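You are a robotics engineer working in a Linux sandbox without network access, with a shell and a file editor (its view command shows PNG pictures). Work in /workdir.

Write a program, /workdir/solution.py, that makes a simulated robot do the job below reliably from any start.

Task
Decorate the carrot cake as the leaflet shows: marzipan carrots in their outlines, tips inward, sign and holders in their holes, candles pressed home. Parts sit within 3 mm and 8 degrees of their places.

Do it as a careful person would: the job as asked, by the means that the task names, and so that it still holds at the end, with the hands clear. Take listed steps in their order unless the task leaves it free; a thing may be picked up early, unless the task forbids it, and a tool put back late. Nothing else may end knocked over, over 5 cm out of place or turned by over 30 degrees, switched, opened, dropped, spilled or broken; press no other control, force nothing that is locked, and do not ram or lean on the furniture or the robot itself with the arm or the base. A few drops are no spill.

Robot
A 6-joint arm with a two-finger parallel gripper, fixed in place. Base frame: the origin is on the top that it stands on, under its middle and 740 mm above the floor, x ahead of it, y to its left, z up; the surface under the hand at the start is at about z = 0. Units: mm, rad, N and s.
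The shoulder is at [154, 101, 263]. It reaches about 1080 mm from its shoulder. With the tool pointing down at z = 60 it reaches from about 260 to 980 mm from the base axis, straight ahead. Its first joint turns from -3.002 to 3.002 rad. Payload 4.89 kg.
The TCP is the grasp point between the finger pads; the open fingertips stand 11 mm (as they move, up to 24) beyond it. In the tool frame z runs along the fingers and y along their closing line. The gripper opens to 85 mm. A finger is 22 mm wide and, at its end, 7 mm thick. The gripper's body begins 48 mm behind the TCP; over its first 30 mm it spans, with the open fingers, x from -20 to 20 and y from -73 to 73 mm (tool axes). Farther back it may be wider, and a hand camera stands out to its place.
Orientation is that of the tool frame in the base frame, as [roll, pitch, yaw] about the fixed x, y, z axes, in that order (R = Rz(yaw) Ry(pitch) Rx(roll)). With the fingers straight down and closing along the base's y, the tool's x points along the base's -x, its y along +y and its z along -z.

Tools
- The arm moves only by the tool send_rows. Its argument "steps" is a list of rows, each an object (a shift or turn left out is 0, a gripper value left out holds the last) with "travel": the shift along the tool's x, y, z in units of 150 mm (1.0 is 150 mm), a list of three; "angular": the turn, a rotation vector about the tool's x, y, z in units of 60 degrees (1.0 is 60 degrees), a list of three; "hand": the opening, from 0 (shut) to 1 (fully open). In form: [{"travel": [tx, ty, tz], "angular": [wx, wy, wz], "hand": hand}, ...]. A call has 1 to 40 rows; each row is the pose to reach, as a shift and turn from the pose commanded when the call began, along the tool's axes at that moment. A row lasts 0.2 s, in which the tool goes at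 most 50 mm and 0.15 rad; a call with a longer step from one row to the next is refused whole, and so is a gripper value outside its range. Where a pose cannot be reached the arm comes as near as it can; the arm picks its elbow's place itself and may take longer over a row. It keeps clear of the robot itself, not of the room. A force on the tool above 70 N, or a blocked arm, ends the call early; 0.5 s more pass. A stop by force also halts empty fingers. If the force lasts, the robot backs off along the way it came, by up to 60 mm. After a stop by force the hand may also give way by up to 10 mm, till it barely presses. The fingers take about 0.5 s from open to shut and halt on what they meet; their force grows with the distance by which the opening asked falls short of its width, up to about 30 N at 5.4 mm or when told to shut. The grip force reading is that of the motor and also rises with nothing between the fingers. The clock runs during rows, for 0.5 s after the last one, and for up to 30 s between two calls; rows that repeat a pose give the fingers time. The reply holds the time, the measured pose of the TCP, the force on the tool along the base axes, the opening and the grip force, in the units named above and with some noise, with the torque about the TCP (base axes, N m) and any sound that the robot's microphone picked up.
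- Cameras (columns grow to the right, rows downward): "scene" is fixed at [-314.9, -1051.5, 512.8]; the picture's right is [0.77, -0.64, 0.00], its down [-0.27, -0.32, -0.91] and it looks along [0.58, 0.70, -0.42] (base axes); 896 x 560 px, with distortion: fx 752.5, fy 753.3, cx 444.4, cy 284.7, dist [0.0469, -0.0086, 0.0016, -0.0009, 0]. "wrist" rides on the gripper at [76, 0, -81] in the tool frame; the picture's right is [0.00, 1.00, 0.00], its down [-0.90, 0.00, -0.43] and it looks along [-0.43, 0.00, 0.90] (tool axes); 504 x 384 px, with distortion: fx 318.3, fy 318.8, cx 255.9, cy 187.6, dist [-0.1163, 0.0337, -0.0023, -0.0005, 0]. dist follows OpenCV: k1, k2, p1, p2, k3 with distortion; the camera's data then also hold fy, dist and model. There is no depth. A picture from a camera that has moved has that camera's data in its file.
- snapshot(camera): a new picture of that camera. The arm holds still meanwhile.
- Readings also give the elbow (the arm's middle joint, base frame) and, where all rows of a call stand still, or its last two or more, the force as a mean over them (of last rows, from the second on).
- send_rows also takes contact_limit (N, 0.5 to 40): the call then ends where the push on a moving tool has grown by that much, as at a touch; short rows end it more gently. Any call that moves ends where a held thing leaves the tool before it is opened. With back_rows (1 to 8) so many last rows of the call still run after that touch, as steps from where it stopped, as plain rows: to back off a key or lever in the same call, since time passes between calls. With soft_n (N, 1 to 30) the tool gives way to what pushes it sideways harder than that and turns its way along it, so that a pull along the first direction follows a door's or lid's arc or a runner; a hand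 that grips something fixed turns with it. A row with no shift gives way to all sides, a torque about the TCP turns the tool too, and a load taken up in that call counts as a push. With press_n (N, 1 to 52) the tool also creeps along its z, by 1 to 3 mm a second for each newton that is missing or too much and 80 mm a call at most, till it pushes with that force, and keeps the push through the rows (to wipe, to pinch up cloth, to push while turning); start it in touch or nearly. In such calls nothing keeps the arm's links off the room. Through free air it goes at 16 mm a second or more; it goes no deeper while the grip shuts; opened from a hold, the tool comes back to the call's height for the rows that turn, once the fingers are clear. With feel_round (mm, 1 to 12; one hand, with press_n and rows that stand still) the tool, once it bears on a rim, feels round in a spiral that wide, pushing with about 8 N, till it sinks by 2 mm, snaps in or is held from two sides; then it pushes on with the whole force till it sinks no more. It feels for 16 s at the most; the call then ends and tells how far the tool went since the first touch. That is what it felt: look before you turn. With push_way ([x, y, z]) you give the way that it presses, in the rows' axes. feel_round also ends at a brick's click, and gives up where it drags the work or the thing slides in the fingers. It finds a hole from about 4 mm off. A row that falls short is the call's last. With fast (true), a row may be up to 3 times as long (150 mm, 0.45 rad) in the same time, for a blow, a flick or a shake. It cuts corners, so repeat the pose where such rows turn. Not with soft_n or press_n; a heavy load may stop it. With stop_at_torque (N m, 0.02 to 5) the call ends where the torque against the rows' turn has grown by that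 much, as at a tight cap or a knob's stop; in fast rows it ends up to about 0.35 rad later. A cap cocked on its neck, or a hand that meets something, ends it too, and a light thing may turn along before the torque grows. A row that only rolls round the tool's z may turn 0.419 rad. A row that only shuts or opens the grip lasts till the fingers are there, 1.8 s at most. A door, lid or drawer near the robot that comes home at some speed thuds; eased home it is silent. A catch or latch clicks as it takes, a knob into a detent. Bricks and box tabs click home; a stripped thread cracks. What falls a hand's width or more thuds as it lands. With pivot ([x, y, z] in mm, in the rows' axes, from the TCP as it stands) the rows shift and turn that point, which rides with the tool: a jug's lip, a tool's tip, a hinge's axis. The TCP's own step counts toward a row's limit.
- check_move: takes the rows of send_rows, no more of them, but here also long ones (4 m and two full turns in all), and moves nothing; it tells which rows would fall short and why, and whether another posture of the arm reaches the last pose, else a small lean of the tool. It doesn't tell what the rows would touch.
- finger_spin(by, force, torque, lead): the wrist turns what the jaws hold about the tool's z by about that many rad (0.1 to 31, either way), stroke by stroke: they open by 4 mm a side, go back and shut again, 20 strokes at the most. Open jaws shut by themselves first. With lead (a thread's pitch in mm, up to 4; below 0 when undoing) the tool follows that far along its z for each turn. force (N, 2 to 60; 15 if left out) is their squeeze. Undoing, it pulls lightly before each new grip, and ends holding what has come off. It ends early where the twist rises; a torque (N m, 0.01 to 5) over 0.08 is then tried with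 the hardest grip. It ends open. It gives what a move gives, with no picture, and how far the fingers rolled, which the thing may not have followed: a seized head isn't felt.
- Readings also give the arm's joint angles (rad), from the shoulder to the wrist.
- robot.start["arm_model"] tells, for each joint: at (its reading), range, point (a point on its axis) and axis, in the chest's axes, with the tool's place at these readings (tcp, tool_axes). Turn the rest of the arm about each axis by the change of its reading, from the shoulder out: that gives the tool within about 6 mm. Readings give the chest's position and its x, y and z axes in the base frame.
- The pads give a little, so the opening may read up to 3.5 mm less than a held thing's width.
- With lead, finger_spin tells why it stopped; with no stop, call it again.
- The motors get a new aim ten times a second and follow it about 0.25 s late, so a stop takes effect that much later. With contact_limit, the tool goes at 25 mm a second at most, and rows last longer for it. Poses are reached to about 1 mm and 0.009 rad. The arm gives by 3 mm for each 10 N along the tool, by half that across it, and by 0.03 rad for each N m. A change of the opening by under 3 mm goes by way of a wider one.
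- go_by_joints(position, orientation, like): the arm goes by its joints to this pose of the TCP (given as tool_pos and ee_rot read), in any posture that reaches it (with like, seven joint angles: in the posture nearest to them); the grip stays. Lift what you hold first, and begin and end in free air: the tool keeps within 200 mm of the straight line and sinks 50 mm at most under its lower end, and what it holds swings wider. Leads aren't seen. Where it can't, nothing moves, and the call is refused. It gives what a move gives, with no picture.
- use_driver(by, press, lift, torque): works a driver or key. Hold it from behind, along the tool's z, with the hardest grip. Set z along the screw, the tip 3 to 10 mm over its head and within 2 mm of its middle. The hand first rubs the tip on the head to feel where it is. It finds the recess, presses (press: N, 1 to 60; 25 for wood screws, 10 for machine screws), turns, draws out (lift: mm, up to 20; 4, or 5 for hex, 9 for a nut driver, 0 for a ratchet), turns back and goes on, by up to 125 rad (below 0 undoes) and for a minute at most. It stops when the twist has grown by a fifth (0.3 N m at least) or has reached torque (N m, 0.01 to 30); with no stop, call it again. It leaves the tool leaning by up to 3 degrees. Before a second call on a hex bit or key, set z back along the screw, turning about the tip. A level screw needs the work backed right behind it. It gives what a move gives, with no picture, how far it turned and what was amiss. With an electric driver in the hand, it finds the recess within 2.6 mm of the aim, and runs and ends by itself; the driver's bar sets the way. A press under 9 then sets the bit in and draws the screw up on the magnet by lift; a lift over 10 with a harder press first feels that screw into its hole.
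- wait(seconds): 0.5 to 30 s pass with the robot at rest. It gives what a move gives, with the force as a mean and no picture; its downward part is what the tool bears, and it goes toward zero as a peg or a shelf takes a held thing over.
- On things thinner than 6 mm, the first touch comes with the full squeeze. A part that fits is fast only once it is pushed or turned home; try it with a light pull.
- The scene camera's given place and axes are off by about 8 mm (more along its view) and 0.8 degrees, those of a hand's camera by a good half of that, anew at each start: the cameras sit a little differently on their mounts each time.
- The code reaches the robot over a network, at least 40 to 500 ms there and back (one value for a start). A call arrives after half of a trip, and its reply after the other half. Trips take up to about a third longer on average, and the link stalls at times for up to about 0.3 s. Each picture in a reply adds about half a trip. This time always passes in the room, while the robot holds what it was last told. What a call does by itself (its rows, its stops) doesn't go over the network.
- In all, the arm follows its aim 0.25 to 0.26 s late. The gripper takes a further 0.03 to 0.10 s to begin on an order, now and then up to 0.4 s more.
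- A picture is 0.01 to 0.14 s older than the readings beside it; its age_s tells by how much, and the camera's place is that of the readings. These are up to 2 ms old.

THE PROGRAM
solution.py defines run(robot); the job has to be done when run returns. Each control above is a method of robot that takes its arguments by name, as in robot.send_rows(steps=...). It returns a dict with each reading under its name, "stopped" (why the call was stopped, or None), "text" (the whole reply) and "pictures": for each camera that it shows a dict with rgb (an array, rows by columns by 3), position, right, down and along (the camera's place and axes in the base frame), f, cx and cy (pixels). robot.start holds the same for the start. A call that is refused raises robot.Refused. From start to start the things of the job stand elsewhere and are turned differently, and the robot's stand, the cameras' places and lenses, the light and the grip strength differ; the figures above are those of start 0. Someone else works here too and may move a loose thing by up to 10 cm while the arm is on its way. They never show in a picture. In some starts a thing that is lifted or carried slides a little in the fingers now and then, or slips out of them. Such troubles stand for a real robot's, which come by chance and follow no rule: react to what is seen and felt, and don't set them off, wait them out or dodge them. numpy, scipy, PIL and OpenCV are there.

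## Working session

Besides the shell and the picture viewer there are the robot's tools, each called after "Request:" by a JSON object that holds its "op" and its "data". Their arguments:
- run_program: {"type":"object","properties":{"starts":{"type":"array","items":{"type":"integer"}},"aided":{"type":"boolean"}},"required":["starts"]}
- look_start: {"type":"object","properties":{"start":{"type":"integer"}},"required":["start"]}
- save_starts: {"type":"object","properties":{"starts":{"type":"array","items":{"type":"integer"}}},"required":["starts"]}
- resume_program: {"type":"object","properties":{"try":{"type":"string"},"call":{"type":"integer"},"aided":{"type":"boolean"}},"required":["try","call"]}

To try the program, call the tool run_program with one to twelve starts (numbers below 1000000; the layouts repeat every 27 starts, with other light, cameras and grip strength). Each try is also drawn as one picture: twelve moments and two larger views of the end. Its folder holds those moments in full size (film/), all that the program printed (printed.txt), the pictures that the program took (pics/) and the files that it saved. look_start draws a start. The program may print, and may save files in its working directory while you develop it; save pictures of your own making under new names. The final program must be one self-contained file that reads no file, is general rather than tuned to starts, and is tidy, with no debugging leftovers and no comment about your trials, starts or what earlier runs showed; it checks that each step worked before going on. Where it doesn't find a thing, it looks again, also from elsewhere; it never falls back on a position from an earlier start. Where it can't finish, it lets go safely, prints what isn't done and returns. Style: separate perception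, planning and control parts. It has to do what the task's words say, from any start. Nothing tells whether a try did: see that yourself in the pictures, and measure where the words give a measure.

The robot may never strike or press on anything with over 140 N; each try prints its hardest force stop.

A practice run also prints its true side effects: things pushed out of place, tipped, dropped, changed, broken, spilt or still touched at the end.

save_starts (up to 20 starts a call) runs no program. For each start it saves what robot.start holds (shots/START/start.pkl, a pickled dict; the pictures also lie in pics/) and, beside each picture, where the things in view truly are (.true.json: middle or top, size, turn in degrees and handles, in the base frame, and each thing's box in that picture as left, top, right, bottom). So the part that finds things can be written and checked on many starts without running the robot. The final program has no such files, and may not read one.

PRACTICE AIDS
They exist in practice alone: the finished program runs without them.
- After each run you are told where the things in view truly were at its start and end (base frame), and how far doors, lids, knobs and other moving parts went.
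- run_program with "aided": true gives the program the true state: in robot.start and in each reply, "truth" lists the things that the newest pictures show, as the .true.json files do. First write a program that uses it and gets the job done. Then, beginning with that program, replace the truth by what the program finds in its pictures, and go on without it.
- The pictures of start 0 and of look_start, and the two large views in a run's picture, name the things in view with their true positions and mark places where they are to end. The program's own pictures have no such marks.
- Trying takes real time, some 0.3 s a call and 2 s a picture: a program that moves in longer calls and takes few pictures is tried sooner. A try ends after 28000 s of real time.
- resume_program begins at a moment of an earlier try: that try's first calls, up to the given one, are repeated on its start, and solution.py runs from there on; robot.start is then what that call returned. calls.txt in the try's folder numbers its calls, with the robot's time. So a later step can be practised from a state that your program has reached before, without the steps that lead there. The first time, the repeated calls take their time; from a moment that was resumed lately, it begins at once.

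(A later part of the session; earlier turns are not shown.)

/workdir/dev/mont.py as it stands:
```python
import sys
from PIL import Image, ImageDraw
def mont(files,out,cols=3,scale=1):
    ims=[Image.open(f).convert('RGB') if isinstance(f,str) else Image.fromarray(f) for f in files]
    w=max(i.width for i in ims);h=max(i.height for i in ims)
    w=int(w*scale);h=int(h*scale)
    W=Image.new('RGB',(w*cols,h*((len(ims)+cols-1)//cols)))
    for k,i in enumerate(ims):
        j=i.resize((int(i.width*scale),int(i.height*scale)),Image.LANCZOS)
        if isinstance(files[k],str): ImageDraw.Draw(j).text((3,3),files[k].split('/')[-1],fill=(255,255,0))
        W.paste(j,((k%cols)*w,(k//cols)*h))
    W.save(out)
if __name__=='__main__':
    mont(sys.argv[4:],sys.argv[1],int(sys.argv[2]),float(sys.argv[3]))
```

```bash
cd /workdir; cat src/50_scout*
```

```text
class Pilot:
    """Brings the hand from one place to another."""

    def __init__(self, arm, paths):
        self.arm, self.paths, self.world = arm, paths, paths.world

    @property
    def hand(self):
        held = self.world.held
        return Hand(self.arm.opening) if held is None else Hand(self.arm.opening, carry(held.pose, held.kind.skin))

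    def way_to(self, goal, then=()):
        """Rows to a pose, if the robot agrees to them and to going on through some more poses; else None."""
        if self.paths.from_refused(self.paths.kinematics.joints(np.array([goal, *then]))[0]).min() < 0:
            return None
        rows = self.paths.route(self.arm.pose, goal, self.hand)
        refused = None if rows is None else self.arm.refusal(np.array([*rows, *then]))
        if refused is None:
            return rows
        self.paths.shun(refused)
        return None

    def travel(self, goal, then=()):
        """Goes to a pose if there is a way, and one on through some more poses; tells whether it went."""
        rows = self.way_to(goal, then)
        if rows is not None:
            self.arm.follow(rows)
        return rows is not None

    def rise(self):
        """Feels the way up, if the hand is down among the things."""
        height = CLUTTER_HEIGHT + 15 - self.hand.lowest(self.arm.pose)
        poses = shift(np.linspace(0, height, 12)[:, None] * Z) @ self.arm.pose
        room = self.paths.slack(poses, self.hand, self.world.solids())
        free = np.cumprod(room > min(room[0], 5) - 1).sum()
        if height > 0 and free > 1:
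            self.arm.feel((poses[free - 1] - self.arm.pose)[:3, 3], 5.0, 5.0)


class Scout:
    """Takes the hand's camera round, and keeps what is known of the world up to date."""

    CALIBRATION_VIEWS = ((190, 5), (170, 35), (250, 35), (170, 35), (220, 35))
    SEARCH_ROUNDS = 3

    def __init__(self, pilot):
        self.pilot, self.arm, self.world = pilot, pilot.arm, pilot.world
        self.mount, self.cast, self.first_view = CAMERA_MOUNT, None, None
        self.cells = grid(*(np.arange(low + 10, high, 20) for low, high in WORK_AREA.T), [0])
        self.looks, self.likeliest = np.zeros(len(self.cells), int), np.array([-40.0, 0, 0])

    def view(self):
        view = self.arm.snapshot(self.mount)
        view.cast = view.cast if self.cast is None else self.cast
        return view

    def look(self, target, distance, **manner):
        """A view of a point, or None if the arm can get to no place from which it shows."""
        hand = self.pilot.hand if self.world.held else Hand(FULL_OPENING)
        for farther in (1, 1.35):
            poses = self.pilot.paths.viewpoints(self.arm.pose, target, distance * farther, hand, self.mount, **manner)
            if any(self.pilot.travel(pose) for pose in islice(poses, 10)):
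                if not self.world.held:
                    self.arm.open(FULL_OPENING)
                return self.view()
        return None

    def looks_at(self, target, distance, leans, earlier=(), **manner):
        """Views of a point from different sides."""
        views = []
        for lean in leans:
            views.append(self.look(target, distance, earlier=[*earlier, *views], lean=lean * DEG, **manner))
            if views[-1] is None:
                raise Trouble("the camera cannot get there")
        return views

    # ---- The board, the cake and the camera's own place

    def get_bearings(self, first_overview):
        self._find_board(first_overview)
        for _ in range(3):
            views = self._calibrate(self._find_cake())
            if views:
                break
        else:
            raise Trouble("the cake's top does not show clearly")
        self.cast = colour_cast(views, self.world.board)
        for view in views:
            view.cast = self.cast
        self.world.board = fit_board(views, self.world)[0]
        homes = [(SIGN, [*SIGN_STAND, BOARD_TOP - SIGN_FOOT])]
        homes += [(CANDLE, [x, CANDLE_RACK_Y, BOARD_TOP - CANDLE_FOOT]) for x in RACK_HOLES_X]
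        self.world.parts += [Part(kind, self.world.board @ shift(home)) for kind, home in homes]
        for view in views:
            self._notice(view)

    def _find_board(self, overview):
        views = [overview]
        for heading in np.array([0, -45, 45, -80, 80]) * DEG:
            self.world.board = find_board(views)
            if self.world.board is not None:
                view = self.look(carry(self.world.board, [-60, 0, 40]), 350, height=200, lean=10 * DEG)
                if view is not None:
                    view.cast = self.cast = colour_cast([view], self.world.board)
                    self.world.board, count = fit_board([view], self.world)
                    if count > 30:
                        self.first_view = view
                        return
            self.world.board = None
            view = self.look(carry(turn(Z, heading), 500 * X), 440, height=290)
            views = views[1:] + [self.arm.overview() if view is None else view]
        raise Trouble("the board is nowhere to be seen")

    def _find_cake(self):
        """The cake's rough pose, by wide views over the board."""
        for place in ([-60, 0], [-60, 0], [-150, 150], [-150, -150], [20, 180], [20, -180]):
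            target = carry(self.world.board, [*place, 40])
            view, self.first_view = self.first_view or self.look(target, 350, height=200), None
            if view is not None:
                cake, score = spot_cake(view, target, 280)
                if score > 0.1:
                    return cake
        raise Trouble("the cake is nowhere to be seen")

    def _calibrate(self, rough):
        """Measures the camera's mount and the cake's pose together; gives the views, or None if they disagree."""
        self.world.cake, views, marks = rough, [], []
        for distance, lean in self.CALIBRATION_VIEWS:
            view = self.look(rough[:3, 3], distance, earlier=views, lean=lean * DEG, height=115, roll=75 * DEG)
            found = view and cake_alone(view, rough[:3, 3])
            if found:
                views.append(view)
                self.world.cake, marks = found[0], marks + found[1]
        if len(views) < 4:
            return None
        _, cake = calibrate(views, marks, self.world.cake)
        marks = cake_marks(views, cake, (), 3)
        mount, cake = calibrate(views, marks, cake)
        if min(support([some for some in marks if some.view is view], cake) for view in views) < 35:
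            return None
        self.mount, self.world.cake = mount, cake
        return views

    def _covers(self, view):
        """Convex shapes that may hide the cake's top."""
        things = [(part.kind, part.pose) for part in self.world.seated()]
        things += [(held.kind, view.tool @ held.pose) for held in [self.world.held] if held]
        return [carry(pose, points) for kind, pose in things for _, points in kind.pieces]

    def _cake_in(self, views, guess, spread):
        """The cake's pose near a guess, if the views bear one out."""
        move = guess @ inverse(self.world.cake)
        covers = [carry(move, points) for points in self._covers(views[-1])]
        cake, marks = fit_cake(views, Belief(guess, spread, guess), covers)
        return cake if support(marks, cake) > 16 * len(views) else None

    def cake_stayed(self, view):
        """Whether a view shows the cake where it was."""
        cake = self._cake_in([view], self.world.cake, [2, 2, 0.3, 0.003, 0.003, 0.03])
        return cake is not None and np.abs(carry(cake, RINGS) - carry(self.world.cake, RINGS)).max() < 1.0

    def track_cake(self):
        """Measures the cake's pose anew, wherever it is now, and gives the views that show it."""
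        guess = self.world.cake
        for _ in range(4):
            views = self.looks_at(guess[:3, 3], 200, (20, 20), height=115)
            cake = self._cake_in(views, guess, [3, 3, 1, 0.01, 0.01, 0.03])
            if cake is None:
                cake = self._cake_in(views, spot_cake(views[-1], guess[:3, 3], 120)[0], [10, 10, 6, 0.1, 0.1, 0.1])
            if cake is not None:
                self.world.move_cake(cake)
                return views
            guess = self._find_cake()
            self.world.move_cake(guess)
        raise Trouble("the cake's top does not show clearly")

    def _in_place(self, part, pose, score, views):
        """Whether views show a thing in its seat. A white holder on white icing shows by hiding its ring."""
        if part.kind is HOLDER:
            return max(ring_shown(view, self.world.cake, HOLDER_HOLES[part.seat]) for view in views) < 0.25
        return score > 0.42 and self.world.fits_seat(part.kind, pose, part.seat)

    def inspect(self):
        """Looks at everything on the cake; what is not in its place counts as loose again."""
        views, doubtful = self.track_cake(), self.world.seated()
        for more in (True, True, False):
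            fits = {part: fit_part(views, part.kind, Belief(part.pose, [2, 2, 2, 0.06, 0.06, 0.08]), self.world)
                    for part in doubtful}
            doubtful = [part for part, fit in fits.items() if not self._in_place(part, *fit, views)]
            if not doubtful:
                return
            if more:
                views = views[-2:] + self.looks_at(doubtful[0].position, 190, (28, 28), views, height=115)
        for part in doubtful:
            print(f"A {part.kind.name} is not in its place.")
            self.expect(part, fits[part][0], sure=fits[part][1] > 0.42)

    # ---- Loose things

    def _sought(self):
        return [kind for kind in LEAFLET_ORDER
                if sum(part.kind is kind and part.sure for part in self.world.parts) < len(kind.seats)]

    def _notice(self, view, least_score=0.56):
        """Adds the loose things that a view shows, and marks off the ground that it shows."""
        for kind in self._sought():
            for pose, score in spot_parts([view], kind, self.world):
                if score > least_score and all(gap(pose[:3, 3], part.position) > 18 for part in self.world.parts):
                    self.world.parts.append(Part(kind, pose, sure=False))
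        points = carry(self.world.board, self.cells + 16 * Z)
        shown = view.read(cv2.erode(view.clear, np.ones((21, 21)), borderValue=0), view.project(points)) > 0.9
        shown &= (np.linalg.norm(view.eye - points, axis=1) < 440) & (angle_between(view.eye - points, Z) < 48 * DEG)
        self.looks += shown & self.world.in_sight(view.eye, points)

    def search(self, kind, count):
        """Looks over the table, least seen parts first, until so many loose things of a kind are known."""
        points = carry(self.world.board, self.cells + 16 * Z)
        walls = [solid.moved(self.world.cake) for solid in CAKE_SOLIDS[1:2]] + ROBOT_STAND[1:2]
        self.looks[clearance(walls, points[:, None], 1) < 0] = self.SEARCH_ROUNDS
        likely = np.exp(-np.linalg.norm((self.cells - self.likeliest)[:, :2] / [200, 300], axis=1) ** 2)
        apart = np.linalg.norm(self.cells[:, None] - self.cells, axis=-1)
        while len(self.world.loose(kind)) < count and self.looks.min() < self.SEARCH_ROUNDS:
            done = self.looks.min()
            worth = np.exp(-(apart / 130) ** 2) @ (likely * (self.looks == done))
            cell = np.argmax(worth * (self.looks == done))
            view = self.look(points[cell], 320 - 40 * done, height=125, lean=(8 + 12 * done) * DEG)
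            if view is not None:
                self._notice(view, 0.56 - 0.08 * done)
            self.looks[(apart[cell] < 65) & (self.looks == done)] += 1

    def expect(self, part, pose, sure=False):
        """Takes note that a thing is loose, and about here."""
        self.world.parts = [other for other in self.world.parts if other is not part]
        self.world.parts.append(replace(part, pose=pose, seat=None, sure=sure))
        self.looks[:], self.likeliest = 0, carry(inverse(self.world.board), pose[:3, 3])

    def examine(self, part):
        """Measures a loose thing and its neighbours from close by; gives the views, or None if it is gone."""
        tall = part.position[2] - self.world.ground(part.position) > 15
        views = self.looks_at(part.position, 190, (40, 40) if tall and part.kind is not HOLDER else (20, 20), height=55)
        middle = part.position.copy()
        for kind in {part.kind, CARROT, HOLDER}:
            fits = [fit_part(views, kind, Belief(known.pose, [3, 3, 2, 0.1, 0.1, 0.1]), self.world)
                    for known in self.world.near(kind, middle, 15) if known.sure and known.seat is None]
            fits = [settled(views, kind, *fit, self.world) for fit in fits]
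            if kind is not part.kind or not fits or fits[0][1] < 0.6 or kind in (CARROT, HOLDER):
                fits += spot_parts(views, kind, self.world, middle, 110 if kind is part.kind else 65)
            self._merge(kind, fits, part)
        return views if part in self.world.parts else None

    def _merge(self, kind, fits, examined):
        """Brings the known things of a kind into line with fresh fits."""
        confirmed = []
        for pose, score in sorted(fits, key=lambda fit: -fit[1]):
            if score > 0.48 and all(gap(pose[:3, 3], other.position) > 12 for other in confirmed):
                known = [part for part in self.world.near(kind, pose[:3, 3], 25) if part not in confirmed]
                if not known:
                    known = [Part(kind, pose, sure=False)]
                    self.world.parts += known
                if known[0].seat is None:
                    known[0].pose = upright_frame(kind, pose)
                    known[0].sure |= known[0] is examined
                confirmed.append(known[0])
        if examined.kind is kind and examined not in confirmed:
            self.world.parts.remove(examined)
            if examined.sure:
                self.looks[:], self.likeliest = 0, carry(inverse(self.world.board), examined.position)

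    def _turn_of(self, part):
        """Sorts loose things: those on the cake first, those that gave trouble last, else by distance."""
        return part.failures - 2 * self.world.on_cake(part), gap(part.position, self.arm.pose[:3, 3])

    def find(self, kind):
        """A loose thing of a kind, freshly measured, and the views of it."""
        for _ in range(12):
            self.search(kind, 1)
            if not self.world.loose(kind):
                break
            part = min(self.world.loose(kind), key=self._turn_of)
            part.failures += 1
            views = self.examine(part)
            if views:
                part.failures -= 1
                return part, views
        raise Missing(f"no further {kind.name} is to be seen")

    def confirm(self, part, views):
        """Refines a thing's pose by a view from where the hand is, and makes sure that it is still there."""
        view = self.view()
        pose, score = fit_part([*views, view], part.kind, Belief(part.pose, [1, 1, 1, 0.05, 0.05, 0.05]),
                               self.world, (1.5, 1))
        fits = agreement([view], part.kind, pose, self.world)
        if len(fits) > 20 and fits.mean() < 0.3:
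            raise Trouble(f"the {part.kind.name} is no longer where it was")
        pose = settled([*views, view], part.kind, pose, score, self.world)[0]
        part.pose = nearest_spin(part.kind, pose, part.pose)

    def check_hold(self, view):
        """Corrects the pose of the held thing if a view shows that it has slid between the fingers."""
        held = self.world.held
        held.pose = inverse(view.tool) @ fit_held(view, held.kind, view.tool @ held.pose)
```

```bash
cd /workdir; cat src/60_hands*; cat dev/rec.py; cat dev/ev.sh dev/build.py dev/lib.py
```

```text
class Hands:
    """Takes things, and puts them on the cake or down on open ground."""

    PROBES = np.array([[0, 0], [0, 0], [1.6, 0], [-1.6, 0], [0, 1.6], [0, -1.6], [3.2, 0], [-3.2, 0]])

    def __init__(self, scout, grasps):
        self.scout, self.grasps, self.places = scout, grasps, grasps.places
        self.pilot, self.arm, self.world = scout.pilot, scout.arm, scout.world

    def pinch(self, part, pick, views):
        """Takes hold of a thing; tells False, without having moved, if the arm cannot go all the way."""
        arm, pad = self.arm, fingertip(pick.grip.width) * Z
        tool, far = backed(part.pose @ pick.grasp, [0, STAND_OFF])
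        over, *onward = pick.put.course(pick.held)
        arm.open(min(pick.opening, arm.order))
        if self.pilot.way_to(over, onward) is None or not self.pilot.travel(far, then=[tool]):
            return False
        arm.open(pick.opening)
        self.scout.confirm(part, views)
        tool, far = backed(part.pose @ pick.grasp, [0, STAND_OFF])
        part.tried += (tool,)
        if not (self._come_in(tool, pad) and self._shut_on(pick.grip)):
            arm.open(pick.opening)
            arm.glide(far)
            raise Trouble(f"the fingers did not get hold of the {part.kind.name}")
        miss = carry(inverse(arm.pose) @ tool, pad) - pad
        self.world.parts.remove(part)
        self.world.held = replace(part, pose=shift(miss * [1, 0, 1]) @ pick.held)
        return True

    def shove(self, part, shove):
        """Shoves a thing with the shut fingers; tells False, without having moved, if the arm cannot go that way."""
        arm, far = self.arm, backed(shove.start, [STAND_OFF])[0]
        onward = [shove.start, *backed(shift(shove.stroke) @ shove.start, [0, STAND_OFF])]
        arm.open(1)
        if not self.pilot.travel(far, then=onward):
            return False
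        part.tried += (shove.start,)
        if self._come_in(shove.start, fingertip(0) * Z):
            arm.feel(shove.stroke, 5.0, 2.5)
            self.scout.expect(part, shift(shove.way) @ part.pose)
        self._back_off()
        return True

    def _come_in(self, tool, point):
        """Comes along the tool's axis to a pose, and tells whether nothing was in the way."""
        near, far = backed(tool, [12, STAND_OFF])
        self.arm.glide(far)
        return self._reach(near, point, 5.0) and self._reach(tool, point, 2.0)

    def _reach(self, goal, point, stride):
        """Feels the way to a pose, and tells whether nothing was in the way."""
        if self.arm.feel(carry(goal, point) - carry(self.arm.pose, point), 4.0, stride):
            return gap(carry(goal, point), carry(self.arm.pose, point)) < 1.5
        self.arm.settle(goal, point)
        return True

    def _shut_on(self, grip):
        self.arm.shut()
        return self.arm.holding and -4 < self.arm.opening - grip.width < 3

    def lift(self, part):
        lifted = shift(self.grasps.way_out(part)) @ self.arm.pose
        self.arm.glide(lifted, 4.0)
        self.arm.glide(backed(lifted, [50])[0])

    def _puts(self, goals):
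        return islice(self.places.puts(self.world.held.pose, self.arm.opening, goals, self.arm.pose, self.world.solids()), 30)

    def _hover(self, puts):
        """Brings the held thing over the first of some puts that the arm can get to, and gives that."""
        for put in puts:
            over, *onward = put.course(self.world.held.pose)
            if self.pilot.travel(over, onward):
                self.arm.glide(over)
                return put
        raise Trouble(f"the hand cannot bring the {self.world.held.kind.name} there")

    def _let_go(self):
        """Opens the fingers, and gives the thing that they held."""
        self.arm.open(min(self.arm.opening + 1 + LET_GO, FULL_OPENING))
        part, self.world.held = self.world.held, None
        return part

    def _back_off(self):
        self.arm.glide(backed(self.arm.pose, [25])[0], 5.0)
        self.arm.glide(backed(self.arm.pose, [STAND_OFF - 25])[0])

    def _push_in(self, way):
        """Pushes the held thing along a way into its hole, giving way to the hole's sides."""
        self.arm.heard = ""
        self.arm.feel(way, 8.0, soft_n=1.5)
        if self.world.held.kind is CANDLE and self.arm.holding and "snap" not in self.arm.heard:
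            self.arm.feel(4 * unit(way), 14.0, soft_n=1.5)

    def _lower(self, put, probe):
        """Lowers the held thing into its seat, and tells whether it got there; if not, it lifts it again."""
        arm, held, up = self.arm, self.world.held, put.pose[:3, 2]
        foot = carry(held.pose, held.kind.skin[:, 2].min() * Z)
        beside = unit(np.cross(up, arm.pose[:3, 1]))
        tool = shift(probe[0] * beside + probe[1] * np.cross(up, beside)) @ put.pose @ inverse(held.pose)
        rise, over = max(held.kind.depth - put.drop, 0) + 6, arm.pose
        arm.feel(carry(shift(rise * up) @ tool, foot) - carry(arm.pose, foot), 4.0, 4.0)
        arm.settle(shift(rise * up) @ tool, foot)
        way = -(rise + (0.3 if put.drop else 2.5)) * up
        if held.kind.depth:
            self._push_in(way)
        else:
            arm.feel(way, 3.0)
        if not arm.holding:
            raise Trouble(f"the {held.kind.name} has left the fingers")
        short = (carry(arm.pose, foot) - carry(tool, foot)) @ up
        if short < (0.4 * (held.kind.depth - put.drop) if held.kind.depth else 7) or (held.kind is CANDLE and "snap" in arm.heard):
            return True
        arm.glide(shift((rise - short) * up) @ arm.pose, 4.0)
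        arm.glide(over)
        return False

    def _leave_in(self, seat):
        part = self._let_go()
        self.world.put_in(part, seat)
        self.world.parts.append(part)
        self._back_off()

    def seat(self, put):
        """Puts the held thing into a free place on the cake, as planned unless something has moved."""
        held, puts, tracked = self.world.held, [put], False
        for probe in self.PROBES:
            put = self._hover(chain(puts, self._puts(self.places.seats(held.kind))))
            view, puts = self.scout.view(), [put]
            self.scout.check_hold(view)
            if not tracked and not self.scout.cake_stayed(view):
                cake, tracked = self.world.cake, True
                self.scout.track_cake()
                puts = [put.moved(self.world.cake @ inverse(cake))] * bool(alike(cake, self.world.cake, 2, 2 * DEG))
            elif self._lower(put, probe):
                return self._leave_in(put.seat)
        raise Trouble(f"the {held.kind.name} does not go into its place")

    def press(self, seat):
        """Pushes the held thing, which stands in its hole already, home."""
        held, up = self.world.held, self.world.cake[:3, 2]
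        proud = (carry(self.arm.pose, held.position) - carry(self.world.cake, held.kind.seats[seat][:3, 3])) @ up
        self._push_in(-(proud + 2.5) * up)
        self._leave_in(seat)

    def _bench_puts(self):
        held, spots = self.world.held, self.places.open_ground(self.arm.pose[:3, 3] * [1, 1, 0])
        yield from self._puts(self.places.benches(held.kind, self.arm.opening, inverse(held.pose), spots))

    def set_down(self, *planned):
        """Puts the held thing down on open ground."""
        put = self._hover(chain(planned, self._bench_puts()))
        self.arm.feel((put.course(self.world.held.pose)[1] - self.arm.pose)[:3, 3], 2.5, 1.5)
        self._release()

    def _release(self):
        part = self._let_go()
        self._expect_below(part)
        self._back_off()

    def _expect_below(self, part):
        """Takes note that a thing has left the hand."""
        pose = self.arm.pose @ part.pose
        pose[2, 3] = self.world.ground(pose[:3, 3]) + 8
        self.scout.expect(part, pose)

    def recover(self):
        """Leaves the hand empty and clear of things after a mishap."""
        for step in (self.set_down, self.set_down, self._drop_gently):
            with suppress(Trouble):
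                if self.world.held and self.arm.holding:
                    step()
        if self.world.held:
            self._expect_below(self.world.held)
            self.world.held = None
        with suppress(Trouble):
            self.pilot.rise()

    def _drop_gently(self):
        self.arm.feel(-self.pilot.hand.lowest(self.arm.pose) * Z, 3.0, 3.0)
        self._release()


# ======================================================================================
# The job
# ======================================================================================


class Job:
    """Fills the places on the cake, sort by sort."""

    MOST_STEPS_IN_VAIN = 20

    def __init__(self, robot):
        self.world = World()
        paths = Paths(Kinematics(robot.start), self.world)
        self.grasps = Grasps(Places(paths))
        self.scout = Scout(Pilot(Arm(robot), paths))
        self.hands = Hands(self.scout, self.grasps)
        self.overview = View(robot.start["pictures"]["scene"])
        self.checked = True

    def _pinch(self, part, views, picks):
        """The first of some picks by which the hand has taken a thing, or None."""
        return next((pick for pick in islice(picks, 30) if self.hands.pinch(part, pick, views)), None)

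    def _to_cake(self, part, views, least_hold):
        seat = self.world.seat_under(part)
        pick = self._pinch(part, views, self.grasps.for_seats(part, least_hold))
        if pick:
            self.checked = False
            if seat is None:
                self.hands.lift(part)
                self.hands.seat(pick.put)
            else:
                self.hands.press(seat)
        return bool(pick)

    def _to_open_ground(self, part, views, least_hold):
        pick = self._pinch(part, views, self.grasps.for_benches(part, least_hold))
        if pick:
            self.world.held.failures -= 1
            self.hands.lift(part)
            self.hands.set_down(pick.put)
        return bool(pick)

    def _shove(self, part):
        return any(self.hands.shove(part, shove) for shove in self.grasps.shoves(part))

    def _advance(self, kind):
        """Seats one thing of a kind, or moves one so that it can be seated later."""
        part, views = self.scout.find(kind)
        part.failures += 1
        self.checked = not self.world.on_cake(part)
        if not (self._to_cake(part, views, FIRM)
                or self.grasps.lies_well(part) and self._to_cake(part, views, WEAK)
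                or self._to_open_ground(part, views, FIRM)
                or self._shove(part)
                or self._to_cake(part, views, WEAK)
                or self._to_open_ground(part, views, WEAK)):
            part.tried = ()
            raise Trouble(f"the hand cannot get at a {kind.name}")

    def work(self):
        self.scout.get_bearings(self.overview)
        for kind in (CARROT, HOLDER):
            self.scout.search(kind, len(kind.seats))
        most_seated, steps_in_vain = 0, 0
        while steps_in_vain < self.MOST_STEPS_IN_VAIN:
            kind = next((kind for kind in LEAFLET_ORDER if self.world.wanted(kind)), None)
            steps_in_vain += 1
            try:
                if not self.checked:
                    self.scout.inspect()
                    self.checked = True
                    if len(self.world.seated()) > most_seated:
                        most_seated, steps_in_vain = len(self.world.seated()), 0
                elif kind is None:
                    return
                else:
                    self._advance(kind)
            except Trouble as trouble:
                print(f"Trying again: {trouble}.")
                self.checked &= self.world.held is None
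                self.hands.recover()
        raise Trouble("it has taken too many tries")


def run(robot):
    job = Job(robot)
    try:
        job.work()
        print("The cake is decorated.")
    except (Trouble, Missing) as trouble:
        job.hands.recover()
        left = ", ".join(f"{job.world.wanted(kind)} {kind.name}(s)" for kind in LEAFLET_ORDER if job.world.wanted(kind))
        print(f"Stopped: {trouble}. Not on the cake: {left or 'nothing, but the last check is missing'}.")
import pickle,time,traceback,builtins
np.set_printoptions(suppress=True,linewidth=200,precision=1)
_f=open('log.txt','w')
def log(*a): _f.write(' '.join(map(str,a))+'\n'); _f.flush()
def print(*a): log('PRINT',*a); (str(a[0]).startswith(('Stopped','The cake')) and builtins.print(*a))
class Rec:
    """records calls"""
    def __init__(s,r): s.r=r; s.start=r.start; s.Refused=r.Refused; s.last=r.start; s.shots=[]; s.tag=''; s.truth=r.start.get('truth'); s.n=0; s.t0=time.time(); s.job=None
    def _note(s,name,L,extra=''):
        s.last=L; s.n+=1
        more=[l for l in L['text'].split('\n') if l.split(':')[0] not in('clock','tool_pos','ee_rot','force','ft_torque','opening','grasp_force','joint angles','elbow','chest position','chest axes',"joints allow a turn about the tool's z of")]
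        log(f"   #{s.n} t={L['clock']}",name,extra,L['tool_pos'],np.degrees(L['ee_rot']).round(),'F',L['force'],'o',L['opening'],L['grasp_force'],('STOP '+str(L['stopped'])) if L['stopped'] else '',more or '')
        return L
    def send_rows(s,steps,**k): return s._note('rows',s.r.send_rows(steps=steps,**k),f'{len(steps)} {k or ""}')
    def wait(s,**k): return s._note('wait',s.r.wait(**k))
    def check_move(s,**k):
        r=s.r.check_move(**k); s.n+=1
        if 'fall short' in r['text']: log(f'   #{s.n} check REFUSED',r['text'][:200])
        return r
    def snapshot(s,camera):
        r=s.r.snapshot(camera=camera); s.truth=r.get('truth'); s.n+=1; w=s.job.world; pk=lambda p:p and (p.kind.name,p.pose.copy(),p.seat,p.sure)
        tag=[f.name for f in traceback.extract_stack() if f.name in('_find_board','_find_cake','_calibrate','search','examine','confirm','track_cake','inspect','seat','set_down','pinch')]
        s.shots.append(dict(tag='/'.join(tag),n=s.n,camera=camera,picture=r['pictures'][camera],truth=s.truth,reading={k:v for k,v in s.last.items() if k not in('pictures','truth')},
            board=w.board,cake=w.cake,parts=[pk(p) for p in w.parts],held=pk(w.held),mount=s.job.scout.mount,cast=s.job.scout.cast))
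        log(f'   #{s.n} snap',len(s.shots)-1,camera,s.shots[-1]['tag']); return r
    def save(s): pickle.dump(s.shots,open('shots.pkl','wb')); log('real',round(time.time()-s.t0),'cpu',round(time.process_time()),'shots',len(s.shots),'clock',s.last['clock'])
NAMES={'carrot':('marzipan carrot',[-5,0,0]),'holder':('candle holder',[0,0,-9.5]),'sign':('birthday sign',[0,0,-20]),'candle':('birthday candle',[0,0,0])}
def vs_truth(kind,pose):
    if not R.truth: return ''
    name,mid=NAMES[kind.name]; c=carry(pose,mid); T=[t for t in R.truth if t['name']==name]
    if not T: return 'truth none'
    t=min(T,key=lambda t:gap(t['centre'],c)); return f"err {c-t['centre']} ttilt {t['tilt']} tyaw {t['yaw']}"
def desc(kind,pose):
    ax=pose[:3,2 if kind.round else 0]
    return f"{kind.name} {pose[:3,3]} tilt {np.degrees(angle_between(pose[:3,2],Z)):.0f} yaw {np.degrees(np.arctan2(ax[1],ax[0])):.0f} {vs_truth(kind,pose)}"
def delta(a,b): E=inverse(a)@b; return f"{E[:3,3]} {np.degrees(rotation_vector(E))}"
def lean(T): return '%d%s'%(np.degrees(angle_between(T[:3,2],-Z)),'^' if T[2,0]>0.1 else 'v' if T[2,0]<-0.1 else '')
def wrap(cls,name,after=None,before=None):
    f=getattr(cls,name)
    def g(self,*a,**k):
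        if before: before(self,*a,**k)
        r=f(self,*a,**k)
        if after: after(self,r,*a,**k)
        return r
    setattr(cls,name,g)
def _bear(s,r,*a):
    log('BEARINGS mount',delta(CAMERA_MOUNT,s.mount),'cake',s.world.cake[:3,3],np.degrees(rotation_vector(s.world.cake)),'board',s.world.board[:2,3],[t for t in R.truth or [] if 'cake' in t['name']][:1] and [(t['centre'],t['yaw']) for t in R.truth if 'cake' in t['name']])
wrap(Scout,'get_bearings',_bear)
wrap(Scout,'examine',lambda s,r,p:log('EXAMINE',desc(p.kind,p.pose) if r else f'{p.kind.name} {p.position} GONE'))
wrap(Scout,'confirm',lambda s,r,p,v:log('CONFIRM',desc(p.kind,p.pose)))
wrap(Scout,'cake_stayed',lambda s,r,v:r or log('CAKE NOT CONFIRMED'))
wrap(World,'move_cake',before=lambda s,p:log('CAKE',delta(s.cake,p)))
def _take(s,part,pick,views):
    g=pick.grip; c=carry(inverse(pick.grasp),g.frame[:3,3])
    log('TAKE',part.kind.name,'grip',part.kind.grips.index(g) if g in part.kind.grips else 'rough',f'w{g.width:.0f} o{pick.opening:.0f}',lean(part.pose@pick.grasp),f'pad({c[0]:.0f},{fingertip(g.width)-c[2]:.0f})')
wrap(Hands,'pinch',before=_take,after=lambda s,r,*a:log('TOOK',r,s.arm.opening))
wrap(Hands,'_hover',lambda s,r,g:log('HOVER seat',r.seat,'drop',r.drop,lean(s.arm.pose),'part tilt %.0f'%np.degrees(angle_between(r.pose[:3,2],Z))))
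wrap(Hands,'_lower',lambda s,r,put,probe:log('LOWERED',r,probe,s.arm.heard))
def _hand(s,part,pose,score):
    log('INHAND %.2f'%score,'shift',(pose-part.pose)[:3,3],np.degrees(rotation_vector(pose@inverse(part.pose))),'prior',vs_truth(part.kind,s.arm.pose@part.pose))
def _report(s,fits,doubtful):
    for part,(pose,score) in fits.items(): log('DOUBT' if part in doubtful else '  SEATED',part.kind.name,part.seat,'%.2f'%score,delta(s.world.cake@part.kind.seats[part.seat],nearest_spin(part.kind,pose,s.world.cake)),vs_truth(part.kind,pose))
Scout.report=_report; Scout.report_hand=_hand
wrap(Hands,'press',before=lambda s,seat:log('PRESS',seat))
_picks=Grasps.picks
def _tp(s,part,grip,goals):
    t=time.process_time(); n=0
    for p in _picks(s,part,grip,goals):
        if time.process_time()-t>5: log('SLOW picks %.0f'%(time.process_time()-t))
        yield p; n+=1; t=time.process_time()
    if time.process_time()-t>5 or n: log('picks exhausted',n,'%.0f s'%(time.process_time()-t))
Grasps.picks=_tp
_run=run; _init=Job.__init__
def _ji(s,r): R.job=s; _init(s,r)
Job.__init__=_ji
def run(robot):
    global R
    R=Rec(robot)
    try: _run(R)
    except Exception: log(traceback.format_exc()); builtins.print('CRASHED')
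    if R.job.world.cake is not None: log('FINALCAKE',R.job.world.cake.round(4).tolist())
    R.save()
#!/bin/bash
# ev.sh run [from] [count] : events of a run, compact
grep -vE '^   #|SEATED|^CAKE \[|^CONFIRM|^FINALCAKE|^BEARINGS' /workdir/runs/$1/log.txt | sed -E 's/ +/ /g; s/\[ /\[/g; s/ \]/\]/g; s/Trying again: //; s/ttilt/tt/; s/tyaw/ty/' | cut -c1-150 | awk '/^(TOOK|HOVER|LOWERED|TAKE|INHAND)/{sub(/^INHAND/,"IH"); sub(/ shift.*prior/,""); printf " | %s",$0; next}{printf "\n%s",$0}' | tail -n +${2:-1} | head -n ${3:-30} | cut -c1-${4:-260}; echo
import glob,sys
src=''.join(open(f).read() for f in sorted(glob.glob('/workdir/src/*.py')))
for f in sys.argv[1:]: src+='\n\n'+open(f).read()
open('/workdir/solution.py','w').write(src)
compile(src,'solution.py','exec'); print(len(src.splitlines()),'lines')
import glob,sys,os
os.environ.setdefault('OMP_NUM_THREADS','1'); os.environ.setdefault('OPENBLAS_NUM_THREADS','1')
sys.path.insert(0,'/workdir/dev')
for _f in sorted(glob.glob('/workdir/src/*.py')): exec(compile(open(_f).read(),_f,'exec'))
import truth as TR, pickle, time
from mont import mont
np.set_printoptions(suppress=True,linewidth=200,precision=2)
def tboard(s):
    b,a=TR.board(s); return shift([*b,0])@turn(Z,a)
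def runs(pat='01[01]'):
    R={}
    for d in sorted(glob.glob(f'/workdir/runs/{pat}_start*')): R[int(d.split('start')[-1])]=d
    return dict(sorted(R.items()))
def tool_of(r): return pose_of(Rotation.from_euler('xyz',r['ee_rot']).as_matrix(),r['tool_pos'])
def load(d,mount=None):
    S=pickle.load(open(d+'/shots.pkl','rb'))
    for x in S:
        x['view']=View(x['picture'],tool_of(x['reading']),x['reading']['opening'],CAMERA_MOUNT if mount is None else mount) if x['camera']=='wrist' else View(x['picture'])
    return S
def alltruth(S):
    K={}
    for x in S:
        for t in x['truth'] or []: K[(t['name'],tuple(t['centre']))]=t
    return list(K.values())
```

```bash
cd /workdir; cat dev/t_why.py | head -40; cat dev/t_exam.py; cat dev/ed.py; cat py
```

```text
from t_shape import *
W=pickle.load(open('dev/worlds.pkl','rb')); KK={k.name:k for k in LEAFLET_ORDER}
def world(s):
    w=World(tboard(s),C[s][1]); w.parts=[Part(KK[n],frame_along(p[:3,2],p[:3,3]) if KK[n].round else p) for n,p in W[s]]
    w.parts+=[Part(SIGN,w.board@shift([*SIGN_STAND,68]))]+[Part(CANDLE,w.board@shift([x,CANDLE_RACK_Y,41])) for x in RACK_HOLES_X]
    return w,Grasps(Paths(Kinematics(TR.start(s)),w))
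if __name__=='__main__':
  for s,xy in ((19,(167,-148)),(14,(65,-256)),(18,(155,-224))):
    w,G=world(s); part=min(w.parts,key=lambda p:gap(p.position[:2],xy)); solids=w.solids(part); print(s,part.position)
    a=np.arctan2(part.pose[1,0],part.pose[0,0])
    for skew in (0,20,-20,40,-40):
      for side in (0,180):
        out=[]
        for lean in (-60,-45,-30,-15,0,15,30,45,60):
            R=turn(Z,a+skew*DEG)@turn(Y,lean*DEG)@TOOL_DOWN@turn(Z,side*DEG)
            lo=Hand(26).lowest(R); tipc=carry(R,[0,0,23.5]); p=carry(part.pose,[2,0,0]); T=shift([p[0]-tipc[0],p[1]-tipc[1],1.5-carry(R,finger_points(26))[:,2].min()])@R
            q,ok=G.kinematics.joints(T); H=Hand(26); c,r=G.kinematics.spheres(q)
            if not ok: out.append('q%d'%(np.argmax((q<G.kinematics.low)|(q>G.kinematics.high)))+'   '); continue
            d=dict(f=clearance(solids,carry(T,H.points),20),F=clearance(ROBOT_STAND,carry(T,H.points),20)-4,h=clearance(solids,carry(T,H.spheres[:,:3]),20,H.spheres[:,3])-3,H=clearance(ROBOT_STAND,carry(T,H.spheres[:,:3]),20,H.spheres[:,3])-6,a=clearance(solids,c,20,r)-8,A=clearance(ROBOT_STAND,c,20,r)-8)
            k=min(d,key=d.get); out.append('OK   ' if d[k]>1 else '%s%-4d'%(k,d[k]))
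        print('%4d %4d'%(skew,side),' '.join(out))
from lib import *
KK={k.name:k for k in LEAFLET_ORDER}; NAMES={'carrot':('marzipan carrot',[-5,0,0]),'holder':('candle holder',[0,0,-9.5])}
def shots(run):
    S=pickle.load(open(f'runs/{run}/shots.pkl','rb'))
    for x in S:
        if x['camera']=='wrist':
            x['view']=View(x['picture'],tool_of(x['reading']),x['reading']['opening'],x['mount'])
            if x['cast'] is not None: x['view'].cast=x['cast']
    return S
def world_of(x): return World(x['board'],x['cake'],[Part(KK[n],p,s,u) for n,p,s,u in x['parts']])
if __name__=='__main__':
  for run in sys.argv[1:]:
    S=shots(run); seen=set(); i=0; out=[]
    while i<len(S)-1:
        a,b=S[i],S[i+1]
        if not(a['tag'].endswith('examine') and b['tag'].endswith('examine')): i+=1; continue
        i+=2; V=[a['view'],b['view']]; w=world_of(b)
        for kn,(tn,mid) in NAMES.items():
          for t in b['truth']:
            c=np.array(t['centre']); key=(tuple(c),t['tilt'])
            if t['name']!=tn or key in seen or c[2]>40 or max(abs(gap(v.eye,c)-190) for v in V)>14 or max(np.abs(v.project(c)-v.centre).max() for v in V)>110: continue
            seen.add(key); K=KK[kn]; F=spot_parts(V,K,w,c,40)
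            if not F: out.append(f"{kn[0]} t{t['tilt']} NONE"); continue
            p,sc=min(F,key=lambda f:gap(carry(f[0],mid),c)); e=carry(p,mid)-c; tilt=np.degrees(angle_between(p[:3,2],Z))
            if abs(e).max()>1 or abs(tilt-t['tilt'])>4 or t['tilt'] not in(0,1,90,92,180): out.append(f"{kn[0]} t{t['tilt']}>{tilt:.0f} {sc:.2f} ({e[0]:.1f},{e[1]:.1f},{e[2]:.1f})")
    print(run,len(seen),' | '.join(out),flush=True)
def sub(p,*pairs):
    s=open(p).read()
    for a,b in pairs:
        assert s.count(a)>=1,(p,a); s=s.replace(a,b)
    open(p,'w').write(s)
def between(p,a,b,new):
    s=open(p).read(); i=s.index(a); j=s.index(b,i) if b else len(s); open(p,'w').write(s[:i]+new+s[j:])
#!/bin/bash
PYTHONPATH=$PYTHONPATH:/workdir/dev exec python3 "$@"
```

```bash
cd /workdir; time ./py dev/t_exam.py 015_start16 015_start19 015_start8 015_start20 2>&1 | cut -c1-200 | tail -70
```

```text
015_start16 14 h t46>132 0.43 (0.4,-2.8,15.0) | h t46>47 0.90 (-0.7,0.1,0.4) | h t83>90 0.65 (-0.2,-0.3,1.0)
015_start19 9 c t115>123 0.66 (-0.8,-1.0,6.5)
015_start8 10 c t68>0 0.63 (0.9,-1.3,-0.5) | c t76>71 0.72 (-0.2,-0.9,0.4) | c t68>69 0.82 (-0.1,0.4,0.3) | c t54>146 0.72 (-0.7,-0.4,-2.0) | c t68>66 0.78 (-0.0,-0.2,-0.2)
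015_start20 16 c t43>49 0.77 (0.1,-0.3,0.3) | c t164>164 0.76 (0.1,0.0,-0.2) | c t68>69 0.87 (0.7,-0.4,0.3) | c t68>61 0.75 (0.5,0.6,0.5) | c t68>69 0.85 (0.4,0.2,0.1) | c t115>114 0.90 (0.2,0.6,1.0) 
real	1m5.097s
user	1m0.178s
sys	0m3.720s
```

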